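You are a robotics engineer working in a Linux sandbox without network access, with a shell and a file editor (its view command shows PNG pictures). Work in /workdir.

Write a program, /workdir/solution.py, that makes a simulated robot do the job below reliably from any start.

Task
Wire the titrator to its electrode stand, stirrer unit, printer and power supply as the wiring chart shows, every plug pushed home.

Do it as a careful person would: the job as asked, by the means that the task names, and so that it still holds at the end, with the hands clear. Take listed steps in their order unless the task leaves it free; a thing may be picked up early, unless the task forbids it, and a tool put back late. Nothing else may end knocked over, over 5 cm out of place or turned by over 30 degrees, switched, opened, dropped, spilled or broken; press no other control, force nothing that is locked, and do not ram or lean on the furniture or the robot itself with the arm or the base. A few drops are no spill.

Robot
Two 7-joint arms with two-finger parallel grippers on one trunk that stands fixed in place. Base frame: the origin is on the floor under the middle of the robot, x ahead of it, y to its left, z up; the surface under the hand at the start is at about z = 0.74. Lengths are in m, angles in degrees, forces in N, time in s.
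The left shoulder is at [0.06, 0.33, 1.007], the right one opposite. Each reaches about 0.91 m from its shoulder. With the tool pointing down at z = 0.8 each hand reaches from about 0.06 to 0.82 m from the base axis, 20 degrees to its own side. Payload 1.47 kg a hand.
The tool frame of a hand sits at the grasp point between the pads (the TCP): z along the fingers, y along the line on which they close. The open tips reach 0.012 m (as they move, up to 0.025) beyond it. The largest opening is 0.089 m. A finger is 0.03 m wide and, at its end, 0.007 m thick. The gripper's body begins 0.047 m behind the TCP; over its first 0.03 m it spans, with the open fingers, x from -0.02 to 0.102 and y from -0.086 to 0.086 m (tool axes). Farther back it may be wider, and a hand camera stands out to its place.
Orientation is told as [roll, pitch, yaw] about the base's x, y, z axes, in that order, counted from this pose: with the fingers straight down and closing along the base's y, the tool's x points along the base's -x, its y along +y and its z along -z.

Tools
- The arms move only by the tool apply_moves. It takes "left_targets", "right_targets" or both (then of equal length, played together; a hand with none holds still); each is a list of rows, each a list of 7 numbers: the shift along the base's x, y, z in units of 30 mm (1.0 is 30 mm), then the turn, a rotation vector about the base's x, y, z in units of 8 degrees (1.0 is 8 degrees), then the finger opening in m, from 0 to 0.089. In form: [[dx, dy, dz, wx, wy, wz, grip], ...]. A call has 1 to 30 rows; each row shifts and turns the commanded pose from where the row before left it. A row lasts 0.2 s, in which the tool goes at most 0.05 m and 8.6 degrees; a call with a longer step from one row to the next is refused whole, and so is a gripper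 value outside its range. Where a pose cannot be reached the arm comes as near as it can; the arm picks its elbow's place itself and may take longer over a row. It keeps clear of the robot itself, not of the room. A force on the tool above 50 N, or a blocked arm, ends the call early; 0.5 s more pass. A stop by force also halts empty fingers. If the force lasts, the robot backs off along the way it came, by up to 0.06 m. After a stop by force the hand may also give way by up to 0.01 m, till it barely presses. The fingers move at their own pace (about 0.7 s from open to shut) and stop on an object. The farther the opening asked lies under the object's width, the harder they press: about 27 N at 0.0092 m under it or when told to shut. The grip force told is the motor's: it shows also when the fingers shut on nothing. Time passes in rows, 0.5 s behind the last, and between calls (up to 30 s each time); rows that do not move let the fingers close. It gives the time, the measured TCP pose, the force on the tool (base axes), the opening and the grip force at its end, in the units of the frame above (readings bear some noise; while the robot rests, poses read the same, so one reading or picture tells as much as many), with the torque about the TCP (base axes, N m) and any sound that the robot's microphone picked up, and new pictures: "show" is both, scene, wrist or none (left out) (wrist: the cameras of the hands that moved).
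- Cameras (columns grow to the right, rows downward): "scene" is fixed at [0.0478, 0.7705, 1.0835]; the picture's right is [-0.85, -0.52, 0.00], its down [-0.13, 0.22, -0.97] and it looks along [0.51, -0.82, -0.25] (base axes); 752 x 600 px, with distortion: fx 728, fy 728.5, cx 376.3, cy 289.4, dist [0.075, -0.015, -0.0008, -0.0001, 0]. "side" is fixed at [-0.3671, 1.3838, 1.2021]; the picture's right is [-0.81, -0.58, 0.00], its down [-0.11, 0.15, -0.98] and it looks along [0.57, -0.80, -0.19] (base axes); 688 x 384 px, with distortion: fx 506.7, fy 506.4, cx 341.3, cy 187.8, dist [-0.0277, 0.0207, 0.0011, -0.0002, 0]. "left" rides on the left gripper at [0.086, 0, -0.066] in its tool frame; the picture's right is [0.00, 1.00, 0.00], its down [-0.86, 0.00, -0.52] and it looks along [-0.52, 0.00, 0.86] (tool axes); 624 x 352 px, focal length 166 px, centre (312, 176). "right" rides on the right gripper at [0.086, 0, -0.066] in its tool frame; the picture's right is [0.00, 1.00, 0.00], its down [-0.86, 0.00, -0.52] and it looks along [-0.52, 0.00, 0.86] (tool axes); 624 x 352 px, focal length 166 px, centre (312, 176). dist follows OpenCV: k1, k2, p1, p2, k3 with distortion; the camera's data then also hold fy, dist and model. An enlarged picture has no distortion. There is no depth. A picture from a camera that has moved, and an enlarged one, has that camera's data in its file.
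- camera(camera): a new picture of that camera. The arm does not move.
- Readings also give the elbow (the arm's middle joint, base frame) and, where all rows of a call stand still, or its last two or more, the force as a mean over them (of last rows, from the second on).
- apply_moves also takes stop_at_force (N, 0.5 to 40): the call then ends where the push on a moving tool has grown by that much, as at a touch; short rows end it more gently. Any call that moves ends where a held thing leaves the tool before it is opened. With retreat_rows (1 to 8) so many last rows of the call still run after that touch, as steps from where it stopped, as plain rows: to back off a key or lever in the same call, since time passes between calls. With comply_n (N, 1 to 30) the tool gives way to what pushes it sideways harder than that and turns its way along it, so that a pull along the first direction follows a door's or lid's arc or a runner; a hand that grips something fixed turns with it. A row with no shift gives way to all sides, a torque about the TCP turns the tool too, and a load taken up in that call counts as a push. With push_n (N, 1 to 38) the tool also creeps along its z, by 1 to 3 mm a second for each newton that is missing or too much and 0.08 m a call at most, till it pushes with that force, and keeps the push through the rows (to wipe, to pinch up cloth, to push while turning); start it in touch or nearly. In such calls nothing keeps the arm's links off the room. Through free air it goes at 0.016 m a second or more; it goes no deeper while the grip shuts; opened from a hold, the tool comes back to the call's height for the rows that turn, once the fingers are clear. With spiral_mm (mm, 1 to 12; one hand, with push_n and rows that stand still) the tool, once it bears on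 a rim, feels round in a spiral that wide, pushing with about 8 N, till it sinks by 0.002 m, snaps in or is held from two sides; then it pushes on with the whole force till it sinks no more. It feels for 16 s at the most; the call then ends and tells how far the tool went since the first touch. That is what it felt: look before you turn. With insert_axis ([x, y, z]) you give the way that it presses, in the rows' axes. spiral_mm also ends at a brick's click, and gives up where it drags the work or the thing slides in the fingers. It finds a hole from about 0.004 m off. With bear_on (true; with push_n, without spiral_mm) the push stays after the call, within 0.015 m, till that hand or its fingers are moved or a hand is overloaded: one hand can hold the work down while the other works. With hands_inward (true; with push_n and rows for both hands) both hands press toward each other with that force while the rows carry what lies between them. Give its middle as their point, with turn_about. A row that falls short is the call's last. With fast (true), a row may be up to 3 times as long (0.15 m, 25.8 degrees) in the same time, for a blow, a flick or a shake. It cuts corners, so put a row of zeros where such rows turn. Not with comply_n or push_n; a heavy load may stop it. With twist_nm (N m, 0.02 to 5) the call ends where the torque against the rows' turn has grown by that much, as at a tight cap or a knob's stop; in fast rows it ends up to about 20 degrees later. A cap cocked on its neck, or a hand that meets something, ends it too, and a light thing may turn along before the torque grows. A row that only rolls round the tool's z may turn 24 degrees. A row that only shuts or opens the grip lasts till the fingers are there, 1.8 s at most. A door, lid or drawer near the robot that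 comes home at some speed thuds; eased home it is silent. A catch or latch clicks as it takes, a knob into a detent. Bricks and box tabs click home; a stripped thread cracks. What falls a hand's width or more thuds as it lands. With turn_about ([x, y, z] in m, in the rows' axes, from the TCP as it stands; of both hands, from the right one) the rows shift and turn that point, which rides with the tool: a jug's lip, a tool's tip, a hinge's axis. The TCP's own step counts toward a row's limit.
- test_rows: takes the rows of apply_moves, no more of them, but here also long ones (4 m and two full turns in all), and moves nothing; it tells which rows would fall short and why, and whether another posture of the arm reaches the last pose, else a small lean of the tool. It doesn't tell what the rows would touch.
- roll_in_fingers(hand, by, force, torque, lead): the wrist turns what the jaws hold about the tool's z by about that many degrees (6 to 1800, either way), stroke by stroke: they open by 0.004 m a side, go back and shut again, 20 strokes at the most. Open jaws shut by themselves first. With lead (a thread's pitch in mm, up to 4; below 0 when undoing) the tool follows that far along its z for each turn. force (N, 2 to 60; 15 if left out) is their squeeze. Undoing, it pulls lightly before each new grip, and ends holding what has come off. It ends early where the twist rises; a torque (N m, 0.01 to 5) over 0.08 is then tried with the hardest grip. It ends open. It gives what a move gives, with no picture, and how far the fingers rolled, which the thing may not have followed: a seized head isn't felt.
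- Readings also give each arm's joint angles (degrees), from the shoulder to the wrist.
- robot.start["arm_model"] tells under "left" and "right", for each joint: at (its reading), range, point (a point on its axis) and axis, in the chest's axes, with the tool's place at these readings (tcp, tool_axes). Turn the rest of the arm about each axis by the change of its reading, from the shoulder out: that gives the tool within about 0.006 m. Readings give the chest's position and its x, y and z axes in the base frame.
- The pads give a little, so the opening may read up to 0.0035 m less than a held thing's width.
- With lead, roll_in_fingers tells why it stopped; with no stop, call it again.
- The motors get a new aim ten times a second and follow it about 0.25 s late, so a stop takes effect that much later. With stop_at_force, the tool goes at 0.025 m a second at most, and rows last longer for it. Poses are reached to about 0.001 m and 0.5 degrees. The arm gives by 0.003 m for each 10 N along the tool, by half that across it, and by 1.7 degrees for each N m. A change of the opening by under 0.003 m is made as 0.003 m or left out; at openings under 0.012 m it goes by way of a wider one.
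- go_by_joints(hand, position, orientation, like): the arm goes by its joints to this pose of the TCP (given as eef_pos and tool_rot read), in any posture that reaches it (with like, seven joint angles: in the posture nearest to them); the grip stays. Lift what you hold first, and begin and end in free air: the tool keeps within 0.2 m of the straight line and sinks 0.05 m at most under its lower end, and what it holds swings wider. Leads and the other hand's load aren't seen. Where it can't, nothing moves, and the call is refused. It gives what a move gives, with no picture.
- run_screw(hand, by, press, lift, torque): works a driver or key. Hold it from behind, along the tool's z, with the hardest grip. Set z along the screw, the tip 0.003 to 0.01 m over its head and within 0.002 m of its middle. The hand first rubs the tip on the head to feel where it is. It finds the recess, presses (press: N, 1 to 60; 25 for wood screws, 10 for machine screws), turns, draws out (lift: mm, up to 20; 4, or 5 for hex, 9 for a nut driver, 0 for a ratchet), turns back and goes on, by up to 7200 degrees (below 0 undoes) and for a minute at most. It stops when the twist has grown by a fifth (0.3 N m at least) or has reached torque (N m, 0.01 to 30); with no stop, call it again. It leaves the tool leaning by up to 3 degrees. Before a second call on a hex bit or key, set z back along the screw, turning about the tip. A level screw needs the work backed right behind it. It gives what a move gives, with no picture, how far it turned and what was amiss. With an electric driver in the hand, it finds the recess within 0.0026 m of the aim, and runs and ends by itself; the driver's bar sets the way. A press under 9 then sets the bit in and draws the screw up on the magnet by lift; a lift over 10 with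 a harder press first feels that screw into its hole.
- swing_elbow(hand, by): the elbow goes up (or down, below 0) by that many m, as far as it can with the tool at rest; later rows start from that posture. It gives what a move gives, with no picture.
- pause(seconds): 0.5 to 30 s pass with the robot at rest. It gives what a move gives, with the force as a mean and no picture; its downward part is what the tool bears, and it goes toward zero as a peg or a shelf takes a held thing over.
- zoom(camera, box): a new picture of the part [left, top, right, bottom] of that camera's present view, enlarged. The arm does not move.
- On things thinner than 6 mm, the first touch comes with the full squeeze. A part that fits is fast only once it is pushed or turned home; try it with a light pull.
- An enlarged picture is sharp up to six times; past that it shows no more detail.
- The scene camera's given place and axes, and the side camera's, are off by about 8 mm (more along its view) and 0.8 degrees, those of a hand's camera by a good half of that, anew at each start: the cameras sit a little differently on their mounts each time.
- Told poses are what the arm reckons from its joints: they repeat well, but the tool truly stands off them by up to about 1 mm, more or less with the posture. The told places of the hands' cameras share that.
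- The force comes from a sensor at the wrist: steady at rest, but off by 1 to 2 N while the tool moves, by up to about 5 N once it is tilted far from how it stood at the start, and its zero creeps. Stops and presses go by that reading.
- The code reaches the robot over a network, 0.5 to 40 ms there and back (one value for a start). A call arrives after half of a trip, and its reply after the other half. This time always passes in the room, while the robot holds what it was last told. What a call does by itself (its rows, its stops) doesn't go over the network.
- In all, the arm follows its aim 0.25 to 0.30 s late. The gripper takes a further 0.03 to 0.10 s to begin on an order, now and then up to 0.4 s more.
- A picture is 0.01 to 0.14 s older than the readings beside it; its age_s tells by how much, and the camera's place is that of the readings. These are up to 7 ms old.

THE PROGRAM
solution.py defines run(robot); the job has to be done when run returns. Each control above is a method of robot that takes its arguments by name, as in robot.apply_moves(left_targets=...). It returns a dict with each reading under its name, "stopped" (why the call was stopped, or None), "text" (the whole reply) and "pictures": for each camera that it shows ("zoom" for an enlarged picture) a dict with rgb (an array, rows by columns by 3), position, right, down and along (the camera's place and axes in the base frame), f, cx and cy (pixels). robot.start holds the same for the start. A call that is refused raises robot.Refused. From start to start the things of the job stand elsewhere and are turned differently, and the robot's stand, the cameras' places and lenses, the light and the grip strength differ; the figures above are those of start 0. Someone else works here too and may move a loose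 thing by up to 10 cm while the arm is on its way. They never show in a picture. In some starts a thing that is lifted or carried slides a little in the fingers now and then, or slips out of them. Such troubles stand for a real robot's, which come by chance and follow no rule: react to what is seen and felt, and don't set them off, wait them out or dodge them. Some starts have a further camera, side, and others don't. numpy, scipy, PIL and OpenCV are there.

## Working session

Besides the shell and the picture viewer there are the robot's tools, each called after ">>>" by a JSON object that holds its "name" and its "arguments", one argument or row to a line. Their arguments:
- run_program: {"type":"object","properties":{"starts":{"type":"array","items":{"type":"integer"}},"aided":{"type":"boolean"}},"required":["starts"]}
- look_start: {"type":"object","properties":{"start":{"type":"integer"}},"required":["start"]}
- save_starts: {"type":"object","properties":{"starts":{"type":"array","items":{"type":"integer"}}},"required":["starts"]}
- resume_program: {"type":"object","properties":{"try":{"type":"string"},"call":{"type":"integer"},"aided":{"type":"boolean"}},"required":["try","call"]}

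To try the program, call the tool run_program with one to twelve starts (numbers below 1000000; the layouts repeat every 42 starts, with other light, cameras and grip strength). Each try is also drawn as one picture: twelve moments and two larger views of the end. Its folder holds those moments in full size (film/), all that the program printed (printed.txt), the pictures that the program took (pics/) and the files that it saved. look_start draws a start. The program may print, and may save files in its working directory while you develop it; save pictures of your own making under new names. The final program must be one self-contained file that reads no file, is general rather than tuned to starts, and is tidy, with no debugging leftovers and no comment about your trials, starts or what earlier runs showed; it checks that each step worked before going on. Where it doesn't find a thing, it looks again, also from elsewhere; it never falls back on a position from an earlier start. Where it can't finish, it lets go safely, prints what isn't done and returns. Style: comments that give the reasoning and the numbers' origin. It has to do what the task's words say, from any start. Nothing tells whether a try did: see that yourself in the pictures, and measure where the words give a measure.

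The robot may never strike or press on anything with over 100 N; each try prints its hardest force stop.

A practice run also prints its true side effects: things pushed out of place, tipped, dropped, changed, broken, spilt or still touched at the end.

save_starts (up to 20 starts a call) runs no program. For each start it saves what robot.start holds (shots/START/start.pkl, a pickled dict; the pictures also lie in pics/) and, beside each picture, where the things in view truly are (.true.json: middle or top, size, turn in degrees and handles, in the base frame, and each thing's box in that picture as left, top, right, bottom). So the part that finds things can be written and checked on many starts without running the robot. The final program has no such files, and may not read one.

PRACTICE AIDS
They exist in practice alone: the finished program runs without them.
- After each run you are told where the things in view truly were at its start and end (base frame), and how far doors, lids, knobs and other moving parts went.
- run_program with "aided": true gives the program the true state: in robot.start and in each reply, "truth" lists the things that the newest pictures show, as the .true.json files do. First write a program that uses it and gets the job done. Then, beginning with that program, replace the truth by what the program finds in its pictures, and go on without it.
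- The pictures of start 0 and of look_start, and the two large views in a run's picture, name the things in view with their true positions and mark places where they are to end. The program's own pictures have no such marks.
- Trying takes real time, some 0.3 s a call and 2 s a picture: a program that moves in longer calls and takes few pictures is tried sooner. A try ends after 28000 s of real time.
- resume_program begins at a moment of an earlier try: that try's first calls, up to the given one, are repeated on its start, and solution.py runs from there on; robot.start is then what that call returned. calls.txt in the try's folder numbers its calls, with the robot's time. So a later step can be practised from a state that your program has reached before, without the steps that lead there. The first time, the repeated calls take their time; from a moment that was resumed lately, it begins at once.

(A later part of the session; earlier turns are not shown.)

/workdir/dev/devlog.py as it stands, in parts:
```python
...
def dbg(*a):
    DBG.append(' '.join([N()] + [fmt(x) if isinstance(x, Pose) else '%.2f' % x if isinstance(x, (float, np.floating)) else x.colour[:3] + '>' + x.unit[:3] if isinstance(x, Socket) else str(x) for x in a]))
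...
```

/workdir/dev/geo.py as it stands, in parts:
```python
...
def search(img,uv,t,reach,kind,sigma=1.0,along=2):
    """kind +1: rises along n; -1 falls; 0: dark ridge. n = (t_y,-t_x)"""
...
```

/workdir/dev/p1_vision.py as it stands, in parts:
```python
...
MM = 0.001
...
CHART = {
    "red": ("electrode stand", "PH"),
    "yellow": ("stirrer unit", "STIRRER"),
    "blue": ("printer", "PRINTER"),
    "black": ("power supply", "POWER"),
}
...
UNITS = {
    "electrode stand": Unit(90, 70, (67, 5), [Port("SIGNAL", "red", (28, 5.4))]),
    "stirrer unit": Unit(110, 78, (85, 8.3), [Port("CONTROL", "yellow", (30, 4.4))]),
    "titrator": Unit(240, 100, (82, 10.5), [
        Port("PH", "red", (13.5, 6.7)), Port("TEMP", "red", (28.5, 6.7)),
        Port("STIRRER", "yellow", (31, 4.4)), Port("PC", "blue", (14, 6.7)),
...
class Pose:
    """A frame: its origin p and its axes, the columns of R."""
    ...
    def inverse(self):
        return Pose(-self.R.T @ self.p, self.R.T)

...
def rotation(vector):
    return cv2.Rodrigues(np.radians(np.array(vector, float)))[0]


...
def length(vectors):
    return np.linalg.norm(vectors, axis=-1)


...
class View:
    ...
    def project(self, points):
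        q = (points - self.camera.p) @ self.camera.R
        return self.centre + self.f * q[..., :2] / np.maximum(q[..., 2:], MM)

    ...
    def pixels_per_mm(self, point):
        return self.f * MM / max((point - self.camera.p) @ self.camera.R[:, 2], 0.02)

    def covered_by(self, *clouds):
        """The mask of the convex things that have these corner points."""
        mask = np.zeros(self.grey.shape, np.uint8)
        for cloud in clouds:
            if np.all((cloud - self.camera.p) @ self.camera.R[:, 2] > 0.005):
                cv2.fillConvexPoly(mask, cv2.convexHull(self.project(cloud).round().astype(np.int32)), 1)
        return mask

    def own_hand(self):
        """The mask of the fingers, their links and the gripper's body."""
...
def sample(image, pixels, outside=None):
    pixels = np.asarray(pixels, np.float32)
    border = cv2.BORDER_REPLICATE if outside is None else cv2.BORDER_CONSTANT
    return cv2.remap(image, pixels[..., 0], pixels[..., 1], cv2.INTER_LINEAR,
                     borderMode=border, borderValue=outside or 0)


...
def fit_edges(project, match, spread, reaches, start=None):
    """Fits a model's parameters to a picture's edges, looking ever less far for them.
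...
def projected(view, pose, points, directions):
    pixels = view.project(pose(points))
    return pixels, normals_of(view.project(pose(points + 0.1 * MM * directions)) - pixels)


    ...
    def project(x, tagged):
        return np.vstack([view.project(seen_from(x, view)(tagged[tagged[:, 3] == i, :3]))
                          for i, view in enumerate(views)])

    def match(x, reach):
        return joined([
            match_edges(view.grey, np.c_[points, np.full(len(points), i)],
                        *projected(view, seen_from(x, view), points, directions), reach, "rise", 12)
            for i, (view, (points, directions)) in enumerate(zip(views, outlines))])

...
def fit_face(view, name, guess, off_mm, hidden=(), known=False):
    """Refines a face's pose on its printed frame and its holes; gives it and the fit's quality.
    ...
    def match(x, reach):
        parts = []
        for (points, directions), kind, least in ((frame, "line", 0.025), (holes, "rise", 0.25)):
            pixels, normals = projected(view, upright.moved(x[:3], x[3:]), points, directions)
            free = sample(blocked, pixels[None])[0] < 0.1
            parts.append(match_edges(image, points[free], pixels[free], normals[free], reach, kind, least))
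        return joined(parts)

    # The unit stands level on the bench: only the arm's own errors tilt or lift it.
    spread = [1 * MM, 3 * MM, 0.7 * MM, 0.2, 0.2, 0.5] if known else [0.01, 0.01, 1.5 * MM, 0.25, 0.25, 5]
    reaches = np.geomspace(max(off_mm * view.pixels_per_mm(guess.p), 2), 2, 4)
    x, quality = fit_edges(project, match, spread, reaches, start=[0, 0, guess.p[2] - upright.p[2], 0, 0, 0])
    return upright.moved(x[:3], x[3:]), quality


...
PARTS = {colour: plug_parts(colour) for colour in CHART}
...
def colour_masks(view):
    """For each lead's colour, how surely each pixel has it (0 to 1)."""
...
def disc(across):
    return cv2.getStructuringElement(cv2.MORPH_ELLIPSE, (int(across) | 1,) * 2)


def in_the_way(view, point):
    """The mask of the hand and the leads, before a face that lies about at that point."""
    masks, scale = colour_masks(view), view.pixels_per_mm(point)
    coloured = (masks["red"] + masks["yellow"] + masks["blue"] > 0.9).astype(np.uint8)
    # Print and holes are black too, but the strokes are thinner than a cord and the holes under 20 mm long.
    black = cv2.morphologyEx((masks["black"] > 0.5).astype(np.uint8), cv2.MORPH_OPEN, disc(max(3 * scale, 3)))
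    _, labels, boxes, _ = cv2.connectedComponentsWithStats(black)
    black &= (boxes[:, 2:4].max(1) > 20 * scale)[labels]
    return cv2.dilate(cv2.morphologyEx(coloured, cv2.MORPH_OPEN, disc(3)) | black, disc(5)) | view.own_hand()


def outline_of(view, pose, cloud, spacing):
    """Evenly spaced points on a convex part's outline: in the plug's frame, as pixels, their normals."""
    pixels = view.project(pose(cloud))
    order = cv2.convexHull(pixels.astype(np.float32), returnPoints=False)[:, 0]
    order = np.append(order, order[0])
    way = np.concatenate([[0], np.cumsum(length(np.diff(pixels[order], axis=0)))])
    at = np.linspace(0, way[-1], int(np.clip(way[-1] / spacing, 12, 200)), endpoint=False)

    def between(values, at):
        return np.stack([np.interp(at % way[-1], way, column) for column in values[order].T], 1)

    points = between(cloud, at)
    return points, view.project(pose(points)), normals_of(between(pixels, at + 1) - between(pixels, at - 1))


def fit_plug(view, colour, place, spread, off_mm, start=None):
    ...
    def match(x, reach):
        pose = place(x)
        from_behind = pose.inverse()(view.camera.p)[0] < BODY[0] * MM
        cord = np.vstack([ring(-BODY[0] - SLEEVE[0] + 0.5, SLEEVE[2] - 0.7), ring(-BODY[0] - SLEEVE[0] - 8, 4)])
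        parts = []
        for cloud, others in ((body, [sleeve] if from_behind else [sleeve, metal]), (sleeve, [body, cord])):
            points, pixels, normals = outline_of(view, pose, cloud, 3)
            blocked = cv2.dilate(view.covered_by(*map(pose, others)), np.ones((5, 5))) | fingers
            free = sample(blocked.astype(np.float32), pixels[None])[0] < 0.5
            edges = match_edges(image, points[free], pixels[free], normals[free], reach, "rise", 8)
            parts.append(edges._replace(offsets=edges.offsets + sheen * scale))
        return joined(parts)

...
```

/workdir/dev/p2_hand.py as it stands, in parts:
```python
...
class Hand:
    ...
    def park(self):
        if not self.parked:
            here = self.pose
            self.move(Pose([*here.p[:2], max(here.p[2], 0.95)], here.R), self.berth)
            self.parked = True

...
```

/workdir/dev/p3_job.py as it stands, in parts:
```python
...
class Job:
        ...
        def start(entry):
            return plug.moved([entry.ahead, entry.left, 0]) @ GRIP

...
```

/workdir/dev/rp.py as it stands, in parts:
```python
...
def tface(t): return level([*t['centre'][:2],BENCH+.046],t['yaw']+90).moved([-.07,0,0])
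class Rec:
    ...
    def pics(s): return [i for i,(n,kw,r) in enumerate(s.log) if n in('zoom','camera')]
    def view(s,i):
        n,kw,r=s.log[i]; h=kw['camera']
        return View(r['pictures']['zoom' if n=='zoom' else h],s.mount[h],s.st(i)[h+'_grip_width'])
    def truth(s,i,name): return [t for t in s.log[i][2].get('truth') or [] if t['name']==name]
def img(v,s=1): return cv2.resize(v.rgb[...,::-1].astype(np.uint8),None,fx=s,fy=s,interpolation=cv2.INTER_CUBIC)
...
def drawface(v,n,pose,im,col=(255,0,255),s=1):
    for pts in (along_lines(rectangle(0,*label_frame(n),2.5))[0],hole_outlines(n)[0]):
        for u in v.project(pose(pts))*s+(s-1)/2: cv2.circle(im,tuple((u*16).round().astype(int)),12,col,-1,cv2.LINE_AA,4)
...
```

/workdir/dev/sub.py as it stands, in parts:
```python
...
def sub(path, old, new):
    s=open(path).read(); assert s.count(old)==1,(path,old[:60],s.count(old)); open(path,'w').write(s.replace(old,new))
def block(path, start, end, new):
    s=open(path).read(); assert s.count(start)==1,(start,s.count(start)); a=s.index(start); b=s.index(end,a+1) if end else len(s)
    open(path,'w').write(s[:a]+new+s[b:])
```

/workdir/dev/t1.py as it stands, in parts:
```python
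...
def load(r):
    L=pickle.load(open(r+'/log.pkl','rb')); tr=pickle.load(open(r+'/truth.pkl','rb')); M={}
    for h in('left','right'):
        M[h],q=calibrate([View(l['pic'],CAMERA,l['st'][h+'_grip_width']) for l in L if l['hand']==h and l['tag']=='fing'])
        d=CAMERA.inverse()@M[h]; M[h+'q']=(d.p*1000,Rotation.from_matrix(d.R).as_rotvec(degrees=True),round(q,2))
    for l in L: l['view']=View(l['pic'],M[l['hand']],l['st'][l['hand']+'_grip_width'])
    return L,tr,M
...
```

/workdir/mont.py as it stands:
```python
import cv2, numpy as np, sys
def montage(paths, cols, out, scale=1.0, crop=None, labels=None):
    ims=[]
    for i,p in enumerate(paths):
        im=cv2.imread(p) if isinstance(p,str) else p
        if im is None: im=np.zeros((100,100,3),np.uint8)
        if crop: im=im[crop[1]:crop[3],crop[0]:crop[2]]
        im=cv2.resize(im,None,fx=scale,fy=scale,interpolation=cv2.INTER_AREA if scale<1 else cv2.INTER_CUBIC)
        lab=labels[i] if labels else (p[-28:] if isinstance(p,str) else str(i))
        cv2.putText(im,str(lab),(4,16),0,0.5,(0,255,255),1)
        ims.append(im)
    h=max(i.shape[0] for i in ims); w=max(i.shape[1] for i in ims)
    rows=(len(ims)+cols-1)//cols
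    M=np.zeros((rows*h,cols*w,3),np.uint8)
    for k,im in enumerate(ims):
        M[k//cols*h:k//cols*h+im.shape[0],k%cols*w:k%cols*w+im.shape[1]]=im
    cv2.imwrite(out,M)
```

View /workdir/v/m1.png

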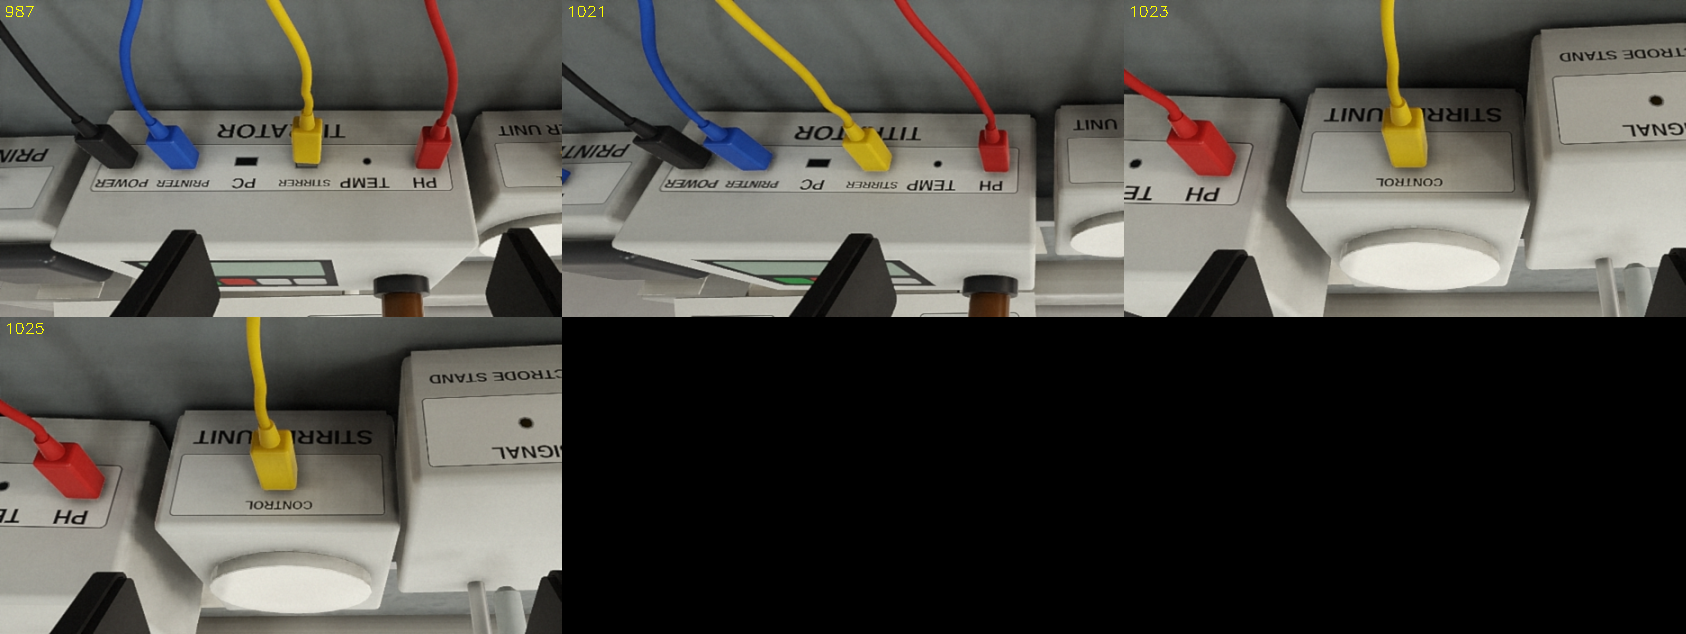

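```bash
cd /workdir && python3 - <<'E'
import pickle,numpy as np,glob,re
L=pickle.load(open('runs/015_start12/calls.pkl','rb'))
print(L[434][2]['text'][:1500]); print(L[433][2]['right_joint angles'], [ (j['range']) for j in L[0][2]['arm_model']['right']['joints']] if 'joints' in L[0][2]['arm_model']['right'] else L[0][2]['arm_model']['right'].keys())
Q=[]
for r in glob.glob('runs/01[15]_*'):
    for m in re.finditer(r'\[(\d+)\] face ([a-z ]+) ([\d.]+) fit \[(.*?)\|(.*?)\] ([\d.]+)',open(r+'/dbg.txt').read()):
        Q.append((float(m.group(6)),float(m.group(3)),r[5:],m.group(1),m.group(2),m.group(4),m.group(5)))
Q.sort()
print(len(Q)); [print(q) for q in Q[:32]]
# how often does a move fall short?
n=0
for r in sorted(glob.glob('runs/015_*')):
    L=pickle.load(open(r+'/calls.pkl','rb'))
    for i,(nm,kw,rep) in enumerate(L):
        if nm=='apply_moves' and isinstance(rep,dict):
            for l in rep['text'].split('\n'):
                if 'short' in l or 'could not' in l or 'nearest' in l: print(r[5:],i,l[:170]); n+=1; break
        if n>25: break
E
```

```text
time: 844.7
left_eef_pos: [0.3299, 0.4997, 1.0798]
left_tool_rot: [0.0, 0.0, 44.8]
left_force: [0.1, 0.6, -0.3]
left_ft_torque: [-0.11, 0.03, -0.03]
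left_grip_width: 0.0301
left_gripper_force: 0.0
left_joint angles: [30.7, -46.8, -40.2, 125.0, -28.1, 93.6, -136.5]
left_elbow: [-0.0831, 0.454, 1.2371]
right_eef_pos: [0.6365, 0.0869, 0.9199]
right_tool_rot: [0.1, -1.8, -4.0]
right_force: [1.0, 0.1, -0.6]
right_ft_torque: [-0.03, 0.12, -0.01]
right_grip_width: 0.0229
right_gripper_force: 0.0
right_joint angles: [39.5, 66.8, -17.1, 21.7, 14.7, 90.9, -142.8]
right_elbow: [0.2929, -0.1581, 1.076]
right hand out of reach, approached as far as the arm can: row 1 (row 1: the arm is stretched; short by 0.03 m and 0.0 degrees)
right joints allow a turn about the tool's z of: [320.0, -30.0]
chest position: [-0.0, -0.0001, 1.0067]
chest axes: [[1.0, 0.0, 0.0], [0.0, 1.0, 0.0], [0.0, 0.0, 1.0]]
[39.4, 66.9, -17.1, 21.5, 14.7, 90.9, -142.8] dict_keys(['at', 'range', 'point', 'axis', 'slides', 'tcp', 'tool_axes'])
486
(0.56, 0.57, '015_start7', '756', 'electrode stand', '-24.4 -125.6 1.6', '0.0 0.1 0.6')
(0.56, 0.59, '015_start7', '868', 'electrode stand', '1.1 -2.0 -0.8', '-0.0 -0.0 -1.1')
(0.65, 0.63, '015_start7', '1023', 'electrode stand', '0.4 1.9 0.0', '0.0 0.0 -0.3')
(0.72, 0.6, '015_start7', '948', 'electrode stand', '0.2 -0.6 -0.3', '0.0 -0.0 0.4')
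(0.76, 0.55, '011_start3', '499', 'stirrer unit', '-1.3 5.6 -0.0', '0.0 0.0 0.3')
(0.78, 0.57, '015_start7', '919', 'electrode stand', '-4.3 0.8 2.1', '-0.0 0.1 -0.1')
(0.84, 0.87, '011_start0', '87', 'titrator', '1.4 9.5 2.0', '-0.0 0.0 -0.5')
(0.88, 0.77, '011_start9', '138', 'titrator', '0.3 -5.4 2.3', '0.1 0.0 0.2')
(0.88, 0.83, '015_start9', '242', 'titrator', '-2.8 -9.8 -0.7', '-0.2 0.1 -0.2')
(0.91, 0.61, '011_start13', '360', 'titrator', '3.9 4.9 2.2', '0.3 0.3 1.3')
(0.91, 0.71, '011_start3', '186', 'titrator', '-1.7 4.7 2.5', '0.0 0.0 -0.2')
(0.93, 0.71, '011_start9', '280', 'titrator', '-1.5 -3.6 2.7', '-0.1 0.1 0.2')
(0.93, 0.86, '015_start9', '278', 'printer', '-3.9 2.7 2.7', '0.1 0.1 -2.7')
(0.93, 0.87, '011_start3', '292', 'printer', '-3.3 2.3 1.7', '0.1 0.1 -0.5')
(0.94, 0.68, '011_start0', '386', 'titrator', '-0.2 4.0 -1.7', '0.4 0.1 0.1')
(0.94, 0.69, '015_start4', '1229', 'titrator', '0.5 -0.2 0.3', '-0.1 -0.1 -0.1')
(0.94, 0.69, '015_start4', '523', 'titrator', '0.9 -0.5 0.1', '-0.1 -0.1 -0.5')
(0.94, 0.69, '015_start4', '966', 'titrator', '0.9 0.4 -0.0', '-0.0 0.0 -0.1')
(0.94, 0.7, '015_start4', '1018', 'titrator', '-0.2 -0.0 0.1', '0.1 0.1 0.0')
(0.94, 0.7, '015_start4', '883', 'titrator', '0.6 -0.0 0.0', '-0.0 -0.0 -0.1')
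(0.94, 0.71, '015_start4', '471', 'titrator', '0.5 -0.2 -0.1', '0.1 0.0 -0.2')
(0.94, 0.72, '015_start4', '1191', 'titrator', '0.4 0.1 -0.2', '0.0 0.1 -0.1')
(0.94, 0.75, '015_start9', '314', 'titrator', '-1.9 -3.7 2.6', '-0.2 0.1 0.2')
(0.94, 0.83, '011_start0', '289', 'titrator', '-0.6 0.2 0.4', '-0.0 -0.0 -0.1')
(0.94, 0.83, '015_start9', '211', 'titrator', '0.1 -0.2 -0.2', '0.0 -0.0 -0.1')
(0.94, 0.84, '015_start9', '166', 'titrator', '0.0 -0.3 -0.1', '0.1 0.1 -0.1')
(0.94, 0.87, '011_start13', '98', 'titrator', '-2.0 -3.0 1.9', '-0.1 0.0 0.0')
(0.95, 0.67, '015_start4', '509', 'titrator', '0.5 -0.4 0.4', '-0.2 -0.1 -0.0')
(0.95, 0.67, '015_start4', '689', 'titrator', '-0.2 0.0 -1.2', '0.1 0.0 -0.2')
(0.95, 0.68, '015_start4', '824', 'titrator', '0.5 0.1 -1.2', '-0.0 -0.0 -0.2')
(0.95, 0.69, '015_start4', '1094', 'titrator', '-0.3 -0.1 0.2', '0.1 0.0 0.0')
(0.95, 0.69, '015_start4', '390', 'titrator', '-0.4 -0.1 0.0', '0.1 0.0 0.0')
015_start1 366 left hand out of reach, approached as far as the arm can: row 3 (row 3: joint 3, 7 at its end (1 is at the shoulder); short by 0.021 m and 1.0 degrees)
015_start1 368 left hand out of reach, approached as far as the arm can: row 2 (row 2: joint 1, 3, 7 at its end (1 is at the shoulder); short by 0.013 m and 1.0 degrees)
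015_start12 138 right hand out of reach, approached as far as the arm can: row 16 (row 16: the arm is stretched; short by 0.01 m and 1.0 degrees)
015_start12 303 left hand out of reach, approached as far as the arm can: row 16 (row 16: the arm is stretched; short by 0.009 m and 1.0 degrees)
015_start12 434 right hand out of reach, approached as far as the arm can: row 1 (row 1: the arm is stretched; short by 0.03 m and 0.0 degrees)
015_start12 552 left hand out of reach, approached as far as the arm can: row 17 (row 17: the arm is stretched; short by 0.028 m and 2.0 degrees)
015_start12 678 left hand out of reach, approached as far as the arm can: row 1 (row 1: joint 1, 7 at its end (1 is at the shoulder); short by 0.036 m and 1.0 degrees)
015_start12 763 left hand out of reach, approached as far as the arm can: row 4 (row 4: joint 1, 3, 7 at its end (1 is at the shoulder); short by 0.011 m and 1.0 degrees)
015_start12 788 left hand out of reach, approached as far as the arm can: row 4 (row 4: joint 1, 3, 7 at its end (1 is at the shoulder); short by 0.011 m and 1.0 degrees)
015_start12 813 left hand out of reach, approached as far as the arm can: row 4 (row 4: joint 1, 3, 7 at its end (1 is at the shoulder); short by 0.014 m and 1.0 degrees)
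015_start12 838 left hand out of reach, approached as far as the arm can: row 4 (row 4: joint 1, 3, 7 at its end (1 is at the shoulder); short by 0.011 m and 1.0 degrees)
015_start16 367 right hand out of reach, approached as far as the arm can: row 21 (row 21: the arm is stretched; short by 0.035 m and 2.0 degrees)
015_start16 521 right hand out of reach, approached as far as the arm can: row 17 (row 17: the arm is stretched; short by 0.013 m and 1.0 degrees)
015_start16 523 right hand out of reach, approached as far as the arm can: row 1 (row 1: the arm is stretched; short by 0.008 m and 0.0 degrees)
015_start16 535 right hand out of reach, approached as far as the arm can: row 18 (row 18: the arm is stretched; short by 0.011 m and 1.0 degrees)
015_start16 537 right hand out of reach, approached as far as the arm can: row 1 (row 1: the arm is stretched; short by 0.007 m and 0.0 degrees)
015_start16 560 right hand out of reach, approached as far as the arm can: row 19 (row 19: the arm is stretched; short by 0.021 m and 1.0 degrees)
015_start4 303 right hand out of reach, approached as far as the arm can: row 17 (row 17: the arm is stretched; short by 0.007 m and 0.0 degrees)
015_start4 305 right hand out of reach, approached as far as the arm can: row 1 (row 1: the arm is stretched; short by 0.007 m and 0.0 degrees)
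015_start4 1029 left hand out of reach, approached as far as the arm can: row 4 (row 4: joint 1, 7 at its end (1 is at the shoulder); short by 0.021 m and 1.0 degrees)
015_start7 553 left hand out of reach, approached as far as the arm can: row 1 (row 1: the arm is stretched; short by 0.01 m and 0.0 degrees)
```

```bash
cd /workdir
cat dev/hl.py dev/t20.py dev/t22.py dev/sub.py; sed -n 1,60p dev/holds.py
```

```text
import sys,re; sys.path.insert(0,'dev')
from rp import *
D=pickle.load(open('dev/holds.pkl','rb'))
for o in D: v=o['view']; v.rgb=v.rgb.astype(np.float32); v.grey=cv2.cvtColor(v.rgb,cv2.COLOR_RGB2GRAY)
def pit(p): return np.degrees(np.arctan2(-p.R[2,0],p.R[0,0]))
def crop(o,poses=(),s=2,gain=1):
    v=o['view']; im=np.clip(img(v,s)*float(gain),0,255).astype(np.uint8)
    for p,col in poses: draw(v,o['colour'],v.hand@p,im,col,s)
    c=(v.project(v.hand([0.008,0,-0.0205]))*s).astype(int); w,h=int(v.f*.11*s),int(v.f*.23*s)
    im=cv2.copyMakeBorder(im,h,h,w,w,cv2.BORDER_CONSTANT)[c[1]:c[1]+2*h,c[0]:c[0]+2*w]
    return cv2.resize(im,(220,460),interpolation=cv2.INTER_AREA)
"""hold fits against truth"""
import sys,re; sys.path.insert(0,'dev')
from rp import *
for run in sorted(sum((glob.glob('runs/%s_start*'%p) for p in sys.argv[1].split(',')),[])):
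    R=Rec(run); c=None
    for l in open(run+'/dbg.txt'):
        m=re.search(r'CONNECT.*?(\w\w\w)>',l)
        if m: c={k[:3]:k for k in CHART}[m.group(1)]
        m=re.match(r'\[(\d+)\] (?:lineup hold|hold [\d.]+) \[(.*?)\|(.*?)\] ([\d.]+)',l)
        if not m: continue
        i=int(m.group(1)); p=np.array(m.group(2).split(),float); r=np.array(m.group(3).split(),float)
        v=R.view(i); T=R.truth(i,c+' plug')
        if not T: continue
        t=min(T,key=lambda t:length(np.array(t['centre'])-v.hand.p))
        q=v.hand.inverse()(np.array(t['centre']))*1e3+[(12-TIPS[c].length)/2,0,0]
        d=p-q
        if abs(d[0])>2 or abs(d[2])>1.6 or abs(r[1])>3 or len(sys.argv)>2: print(run[5:],i,c,'fit',p,r[1],m.group(4),'truth',q.round(1),'tilt',t['tilt'],'hand pitch %.1f'%np.degrees(np.arcsin(-v.hand.R[2,0])))
import sys; sys.path.insert(0,'dev')
from rp import *
ims=[]
for run,i in (('015_start4',341),('015_start4',348),('015_start6',None),('015_start9',None)):
    R=Rec(run)
    if i is None:
        import re
        i=int(re.search(r'\[(\d+)\] lineup face.* 0.00\n',open(R.run+'/dbg.txt').read()).group(1))
    v=R.view(i); f=tface(R.truth(i,'titrator')[0]) if R.truth(i,'titrator') else None
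    p=v.hand([0.05,0,-0.02])
    m=in_the_way(v,p); im=img(v); im[m>0]=im[m>0]*0.5+np.array([0,100,0])
    ims.append(im)
montage(ims,2,'v/m1.png',1)
H='dev/p2_hand.py'; J='dev/p3_job.py'; V='dev/p1_vision.py'
def sub(path, old, new):
    s=open(path).read(); assert s.count(old)==1,(path,old[:60],s.count(old)); open(path,'w').write(s.replace(old,new))
def block(path, start, end, new):
    s=open(path).read(); assert s.count(start)==1,(start,s.count(start)); a=s.index(start); b=s.index(end,a+1) if end else len(s)
    open(path,'w').write(s[:a]+new+s[b:])
"""collects in-hand pictures with truth -> dev/holds.pkl"""
import sys,re; sys.path.insert(0,'dev')
from rp import *
out=[]
for run in sorted(sum((glob.glob('runs/%s_start*'%p) for p in sys.argv[1].split(',')),[])):
    R=Rec(run); c=None; prior=None; k=0; seen=Counter()
    for l in open(run+'/dbg.txt'):
        m=re.search(r'CONNECT.*?(\w\w\w)>(\w\w\w)',l)
        if m: c={k[:3]:k for k in CHART}[m.group(1)]; u=m.group(2); seen[c,u]+=1
        m=re.match(r'\[(\d+)\] width [\d.]+ \[(.*?)\|',l)
        if m: prior=np.array(m.group(2).split(),float); k=0
        m=re.match(r'\[(\d+)\] (?:lineup hold|hold [\d.]+) \[(.*?)\|(.*?)\] ([\d.]+)',l)
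        if not m or (run.endswith('015_start4') and seen[c,u]>5): continue
        i=int(m.group(1)); p=np.array(m.group(2).split(),float); r=np.array(m.group(3).split(),float)
        v=R.view(i); T=R.truth(i,c+' plug'); k+=1
        if not T or prior is None: continue
        t=min(T,key=lambda t:length(np.array(t['centre'])-v.hand.p))
        pitch=90-t['tilt']; H=level([0,0,0],v.hand.heading)@Pose(R=rotation([0,pitch,0]))
        true=v.hand.inverse()@Pose(np.array(t['centre'])+H([(12-TIPS[c].length)/2*MM*0+(10-TIPS[c].length+2)/2*MM,0,0]),H.R)
        if length(true.p)>0.04: continue
        out.append(dict(tag='%s:%d'%(run[6:].replace('start',''),i),colour=c,view=v,true=true,prior=prior*MM,fit=Pose(p*MM,rotation(r)),q=float(m.group(4)),k=k))
for o in out: o['view'].rgb=o['view'].rgb.astype(np.uint8); o['view'].grey=None
pickle.dump(out,open('dev/holds.pkl','wb')); print(len(out))
```

```bash
cd /workdir && cp dev/p1_vision.py dev/p1_vision_015.py && cp dev/p2_hand.py dev/p2_hand_015.py && cp dev/p3_job.py dev/p3_job_015.py && PYTHONPATH=dev python3 - <<'E'
from sub import *
block(V,'def in_the_way(view, point):','def outline_of(','''def in_the_way(view, point):
    """The mask of the hand and the leads, before a face that lies about at that point."""
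    masks, scale = colour_masks(view), view.pixels_per_mm(point)
    coloured = (masks["red"] + masks["yellow"] + masks["blue"] > 0.9).astype(np.uint8)
    # Print and holes are dark and tinted too, but the strokes are thinner than a cord and the holes under 20 mm long.
    black = cv2.morphologyEx((masks["black"] > 0.5).astype(np.uint8), cv2.MORPH_OPEN, disc(max(3 * scale, 3)))
    leads = cv2.morphologyEx(coloured, cv2.MORPH_OPEN, disc(3)) | black
    _, labels, boxes, _ = cv2.connectedComponentsWithStats(leads)
    leads &= (boxes[:, 2:4].max(1) > 20 * scale)[labels]
    return cv2.dilate(leads, disc(5)) | view.own_hand()


''')
sub(V,'''    # The unit stands level on the bench: only the arm's own errors tilt or lift it.
''','''    start = np.array([0, 0, guess.p[2] - upright.p[2], 0, 0, 0])
    if known:
        # A round hole is smaller than the guess may be wrong: try all shifts along the face first.
        shifts = np.stack(np.meshgrid(0, *[np.arange(-6, 6.1, 0.5) * MM] * 2), -1).reshape(-1, 3)
        normals = projected(view, upright, *holes)[1] * 0.6 * view.pixels_per_mm(upright.p)
        pixels = view.project(upright(holes[0] + shifts[:, None]))
        contrast = (sample(image, pixels + normals) - sample(image, pixels - normals)).clip(-0.7, 0.7)
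        start[:3] = shifts[np.argmax((contrast * (sample(blocked, pixels) < 0.1)).sum(1))]
    # The unit stands level on the bench: only the arm's own errors tilt or lift it.
''')
sub(V,'''x, quality = fit_edges(project, match, spread, reaches, start=[0, 0, guess.p[2] - upright.p[2], 0, 0, 0])''','''x, quality = fit_edges(project, match, spread, reaches, start)''')
sub(V,'''            free = sample(blocked.astype(np.float32), pixels[None])[0] < 0.5
''','''            free = sample(blocked.astype(np.float32), pixels[None], outside=1)[0] < 0.5
''')
E
cat > dev/t26.py <<'E'
"""line-up face fits: old log vs new code"""
import sys,re; sys.path.insert(0,'dev')
from rp import *
import p1_vision_015 as O
bad=0;n=0;DD=[]
for run in sorted(glob.glob('runs/015_*')):
    R=Rec(run); T=open(run+'/dbg.txt').read().split('\n'); cnt=Counter()
    for k,l in enumerate(T):
        m=re.search(r'CONNECT.*?(\w\w\w)>(\w\w\w)',l)
        if m: c={k[:3]:k for k in CHART}[m.group(1)]; u={k[:3]:k for k in UNITS}[m.group(2)]; cnt[c,u]+=1
        m=re.match(r'\[(\d+)\] face ([a-z ]+) [\d.]+ fit',l)
        if m: fi=int(m.group(1)); u=m.group(2)
        m=re.match(r'\[(\d+)\] lineup face \[(.*?)\|(.*?)\] ([\d.]+)',l)
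        if not m or cnt[c,u]>3: continue
        i=int(m.group(1)); v=R.view(i); h=re.search(r'\[(\S+ \S+ \S+)\|(.*?)\]',T[k-1]); hold=Pose(np.array(h.group(1).split(),float)*MM,rotation(np.array(h.group(2).split(),float)))
        t=R.truth(fi,u)
        if not t: continue
        f0,q0=fit_face(R.view(fi),u,tface(t[0]),8)
        if q0<0.8: f0,q0=fit_face(R.view(fi),u,f0,3)
        hid=[(v.hand@hold)(p) for p in PARTS[c]]
        f1,q1=fit_face(v,u,f0,float(sys.argv[1]),hid,known=True); fo,qo=O.fit_face(v,u,f0,3.5,hid,known=True)
        d=(fo.inverse()@f1).p*1e3; n+=1
        if q1<0.7 or qo<0.6 or length(d[1:])>0.4: print(run[5:],i,c,u[:3],'q0 %.2f old %s %.2f new %s %.2f'%(q0,(f0.inverse()@fo).p*1e3,qo,(f0.inverse()@f1).p*1e3,q1))
print(n)
E
python3 dev/t26.py 1.5
```

```text
015_start1 178 yellow tit q0 1.00 old [ 0.95 -0.02 -3.17] 1.00 new [ 1.21 -1.6  -3.29] 1.00
015_start11 288 yellow sti q0 1.00 old [ 0.03 -0.   -2.35] 1.00 new [ 0.24  1.48 -2.45] 1.00
015_start2 253 black pow q0 1.00 old [-1.01 -0.   -1.48] 0.67 new [-0.26 -1.17 -1.81] 0.85
015_start3 373 blue pri q0 0.95 old [-0.31 -1.42 -1.57] 0.70 new [-0.31 -1.43 -1.57] 0.70
015_start4 241 red ele q0 0.33 old [ 1.04 -0.   -1.02] 0.00 new [3.23 3.8  0.8 ] 0.26
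015_start4 341 red tit q0 0.97 old [0. 0. 0.] 0.00 new [ 0.61 -1.49 -4.05] 1.00
015_start4 348 red tit q0 0.99 old [0. 0. 0.] 0.00 new [ 0.56 -2.22 -4.06] 0.92
015_start4 355 red tit q0 0.99 old [0. 0. 0.] 0.00 new [ 0.61 -2.01 -3.87] 0.85
015_start4 386 red tit q0 0.97 old [0. 0. 0.] 0.00 new [ 0.38 -1.97 -3.59] 1.00
015_start4 393 red tit q0 0.95 old [0. 0. 0.] 0.00 new [ 0.66 -2.09 -3.45] 0.92
015_start4 400 red tit q0 0.99 old [0. 0. 0.] 0.00 new [ 0.79 -2.   -3.44] 1.00
015_start4 431 blue pri q0 0.96 old [-0.45 -0.52 -2.13] 0.67 new [-0.38 -0.63 -2.17] 0.64
015_start6 85 red ele q0 0.33 old [ 3.15  3.99 -1.85] 0.12 new [ 2.91  3.93 -2.05] 0.12
015_start6 194 red tit q0 1.00 old [0. 0. 0.] 0.00 new [-0.73 -1.65 -2.74] 1.00
015_start6 201 red tit q0 0.99 old [0. 0. 0.] 0.00 new [-0.79 -1.51 -2.83] 1.00
015_start6 208 red tit q0 0.99 old [0. 0. 0.] 0.00 new [-1.07 -1.79 -2.92] 1.00
015_start6 239 red tit q0 1.00 old [0. 0. 0.] 0.00 new [-0.73 -2.3  -2.59] 1.00
015_start6 246 red tit q0 1.00 old [0. 0. 0.] 0.00 new [-0.79 -1.68 -2.83] 1.00
015_start6 253 red tit q0 0.99 old [0. 0. 0.] 0.00 new [-0.8  -2.06 -2.59] 1.00
015_start7 87 red ele q0 1.00 old [ 0.13  1.1  -2.16] 0.65 new [-1.64 -0.88 -4.08] 0.29
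015_start7 108 red ele q0 1.00 old [ 0.29  1.32 -1.9 ] 0.65 new [-0.93 -0.77 -3.19] 0.24
015_start7 247 yellow tit q0 1.00 old [ 0.87  0.05 -3.04] 0.65 new [ 0.87  0.05 -3.04] 0.65
015_start7 274 yellow tit q0 0.99 old [ 0.93  0.06 -3.03] 0.67 new [-0.   -2.   -0.52] 0.00
015_start7 352 red tit q0 0.98 old [ 0.29 -0.98 -2.73] 0.50 new [ 0.29 -1.01 -2.73] 0.50
015_start7 378 red tit q0 0.98 old [ 0.21  0.   -2.97] 0.96 new [ 0.84 -0.39 -1.69] 0.00
015_start7 578 black tit q0 0.95 old [ 0.1   1.75 -2.21] 0.69 new [ 0.1   1.75 -2.21] 0.69
015_start9 155 red tit q0 0.96 old [0. 0. 0.] 0.00 new [ 0.19 -2.21 -3.17] 1.00
015_start9 162 red tit q0 0.97 old [0. 0. 0.] 0.00 new [ 0.05 -2.88 -3.18] 0.75
015_start9 169 red tit q0 0.94 old [0. 0. 0.] 0.00 new [ 0.09 -2.25 -3.08] 0.71
015_start9 200 red tit q0 0.95 old [0. 0. 0.] 0.00 new [-0.08 -2.45 -3.29] 1.00
015_start9 207 red tit q0 0.98 old [0. 0. 0.] 0.00 new [ 0.25 -2.27 -3.38] 1.00
015_start9 214 red tit q0 0.94 old [0. 0. 0.] 0.00 new [ 0.13 -2.47 -3.22] 1.00
015_start9 281 blue pri q0 0.93 old [ 0.03 -1.1  -3.15] 0.64 new [-0.   -1.08 -3.13] 0.64
119
```

```bash
cd /workdir && cat > dev/t27.py <<'E'
import sys,re; sys.path.insert(0,'dev')
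from rp import *
ims=[];lab=[]
for s,i,c,u in ((1,178,'yellow','titrator'),(11,288,'yellow','stirrer unit'),(2,253,'black','power supply'),(7,87,'red','electrode stand'),(7,274,'yellow','titrator'),(7,378,'red','titrator'),(4,431,'blue','printer'),(7,578,'black','titrator'),(9,169,'red','titrator')):
    R=Rec('015_start%d'%s); T=open(R.run+'/dbg.txt').read()
    h=re.search(r'\[%d\] hold \S+ \[(\S+ \S+ \S+)\|(.*?)\]'%i,T); hold=Pose(np.array(h.group(1).split(),float)*MM,rotation(np.array(h.group(2).split(),float)))
    fi=max(k for k in R.pics() if k<i); v=R.view(i)
    f0,q0=fit_face(R.view(fi),u,tface(R.truth(fi,u)[0]),8); f0,q0=fit_face(R.view(fi),u,f0,3)
    hid=[(v.hand@hold)(p) for p in PARTS[c]]
    f1,q1=fit_face(v,u,f0,1.5,hid,known=True)
    m=cv2.dilate(in_the_way(v,f0.p)|v.covered_by(*hid),np.ones((5,5))); im=img(v); im[m>0]=im[m>0]*0.7+np.array([0,60,0]); drawface(v,u,f1,im)
    ims.append(im); lab.append('%d:%d %.2f'%(s,i,q1))
montage(ims,3,'v/m1.png',1,labels=lab)
E
rm -f v/m1.png; python3 dev/t27.py
```

```text
(no output)
```

View /workdir/v/m1.png

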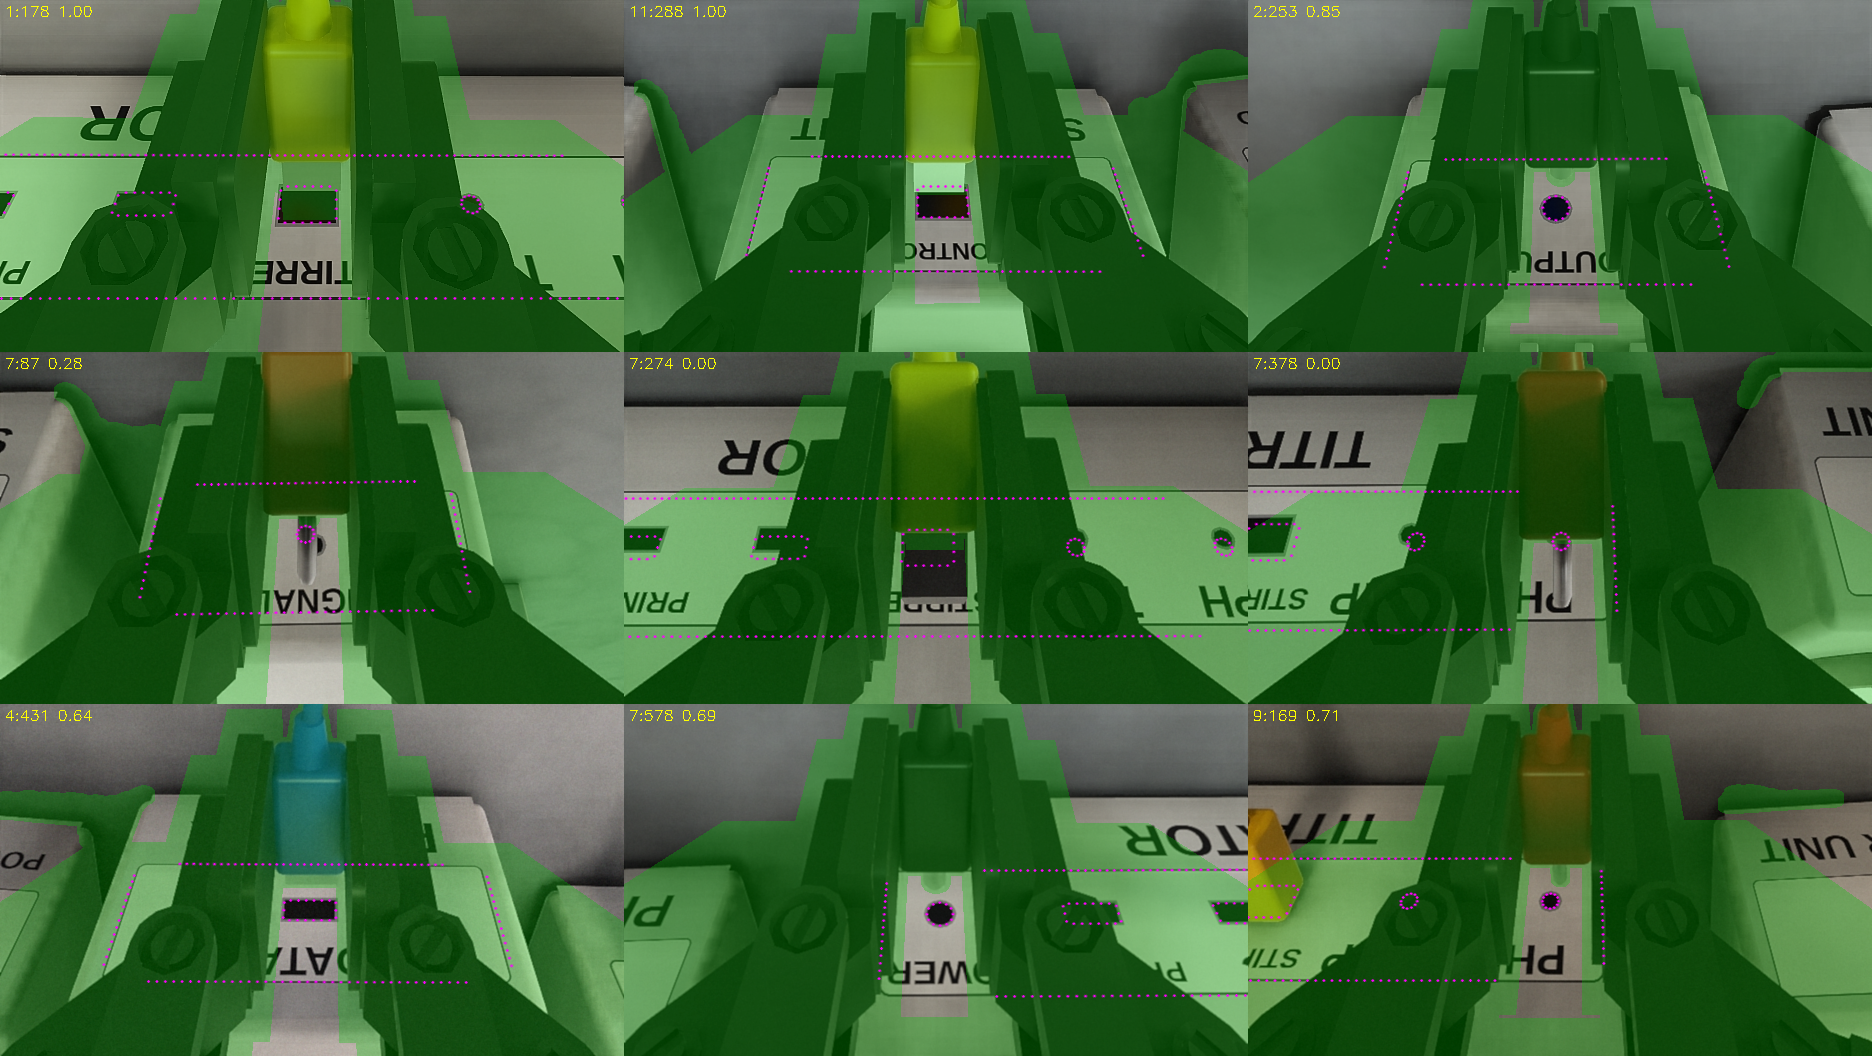

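```bash
cd /workdir && cat > dev/t28.py <<'E'
import sys,re; sys.path.insert(0,'dev')
from rp import *
# rectify the pictures onto the hand's plane x=-17 mm
ims=[]
R=Rec('015_start9')
P=R.pics(); L=[169]+[P[0],P[1]]+[i for i in P if R.view(i).f<300 and 0.028<R.view(i).opening<0.032][:1]
for i in L:
    v=R.view(i)
    ys,zs=np.meshgrid(np.arange(80,-80,-.2),np.arange(62,-30,-.2))
    im=sample(v.rgb,v.project(v.hand(np.stack([np.full(ys.shape,-17),ys,zs],-1)*MM)),outside=0)[...,::-1]
    im=np.clip(255*(im/255)**0.55,0,255).astype(np.uint8).copy()
    for y in range(-80,81,10): cv2.line(im,(int((80-y)*5),0),(int((80-y)*5),460),(0,255,255) if y==0 else (0,140,0),1); cv2.putText(im,str(y),(int((80-y)*5),455),0,.4,(0,0,255))
    for z in range(-30,61,10): cv2.line(im,(0,int((62-z)*5)),(800,int((62-z)*5)),(0,140,0),1); cv2.putText(im,str(z),(0,int((62-z)*5)),0,.4,(0,0,255))
    ims.append(im); print(i,v.opening,v.f)
montage(ims,2,'v/m1.png',1)
E
rm -f v/m1.png; python3 dev/t28.py
```

```text
169 0.016 582.6
6 0.0887 414.8
8 0.0296 495.7
23 0.03 281.2
```

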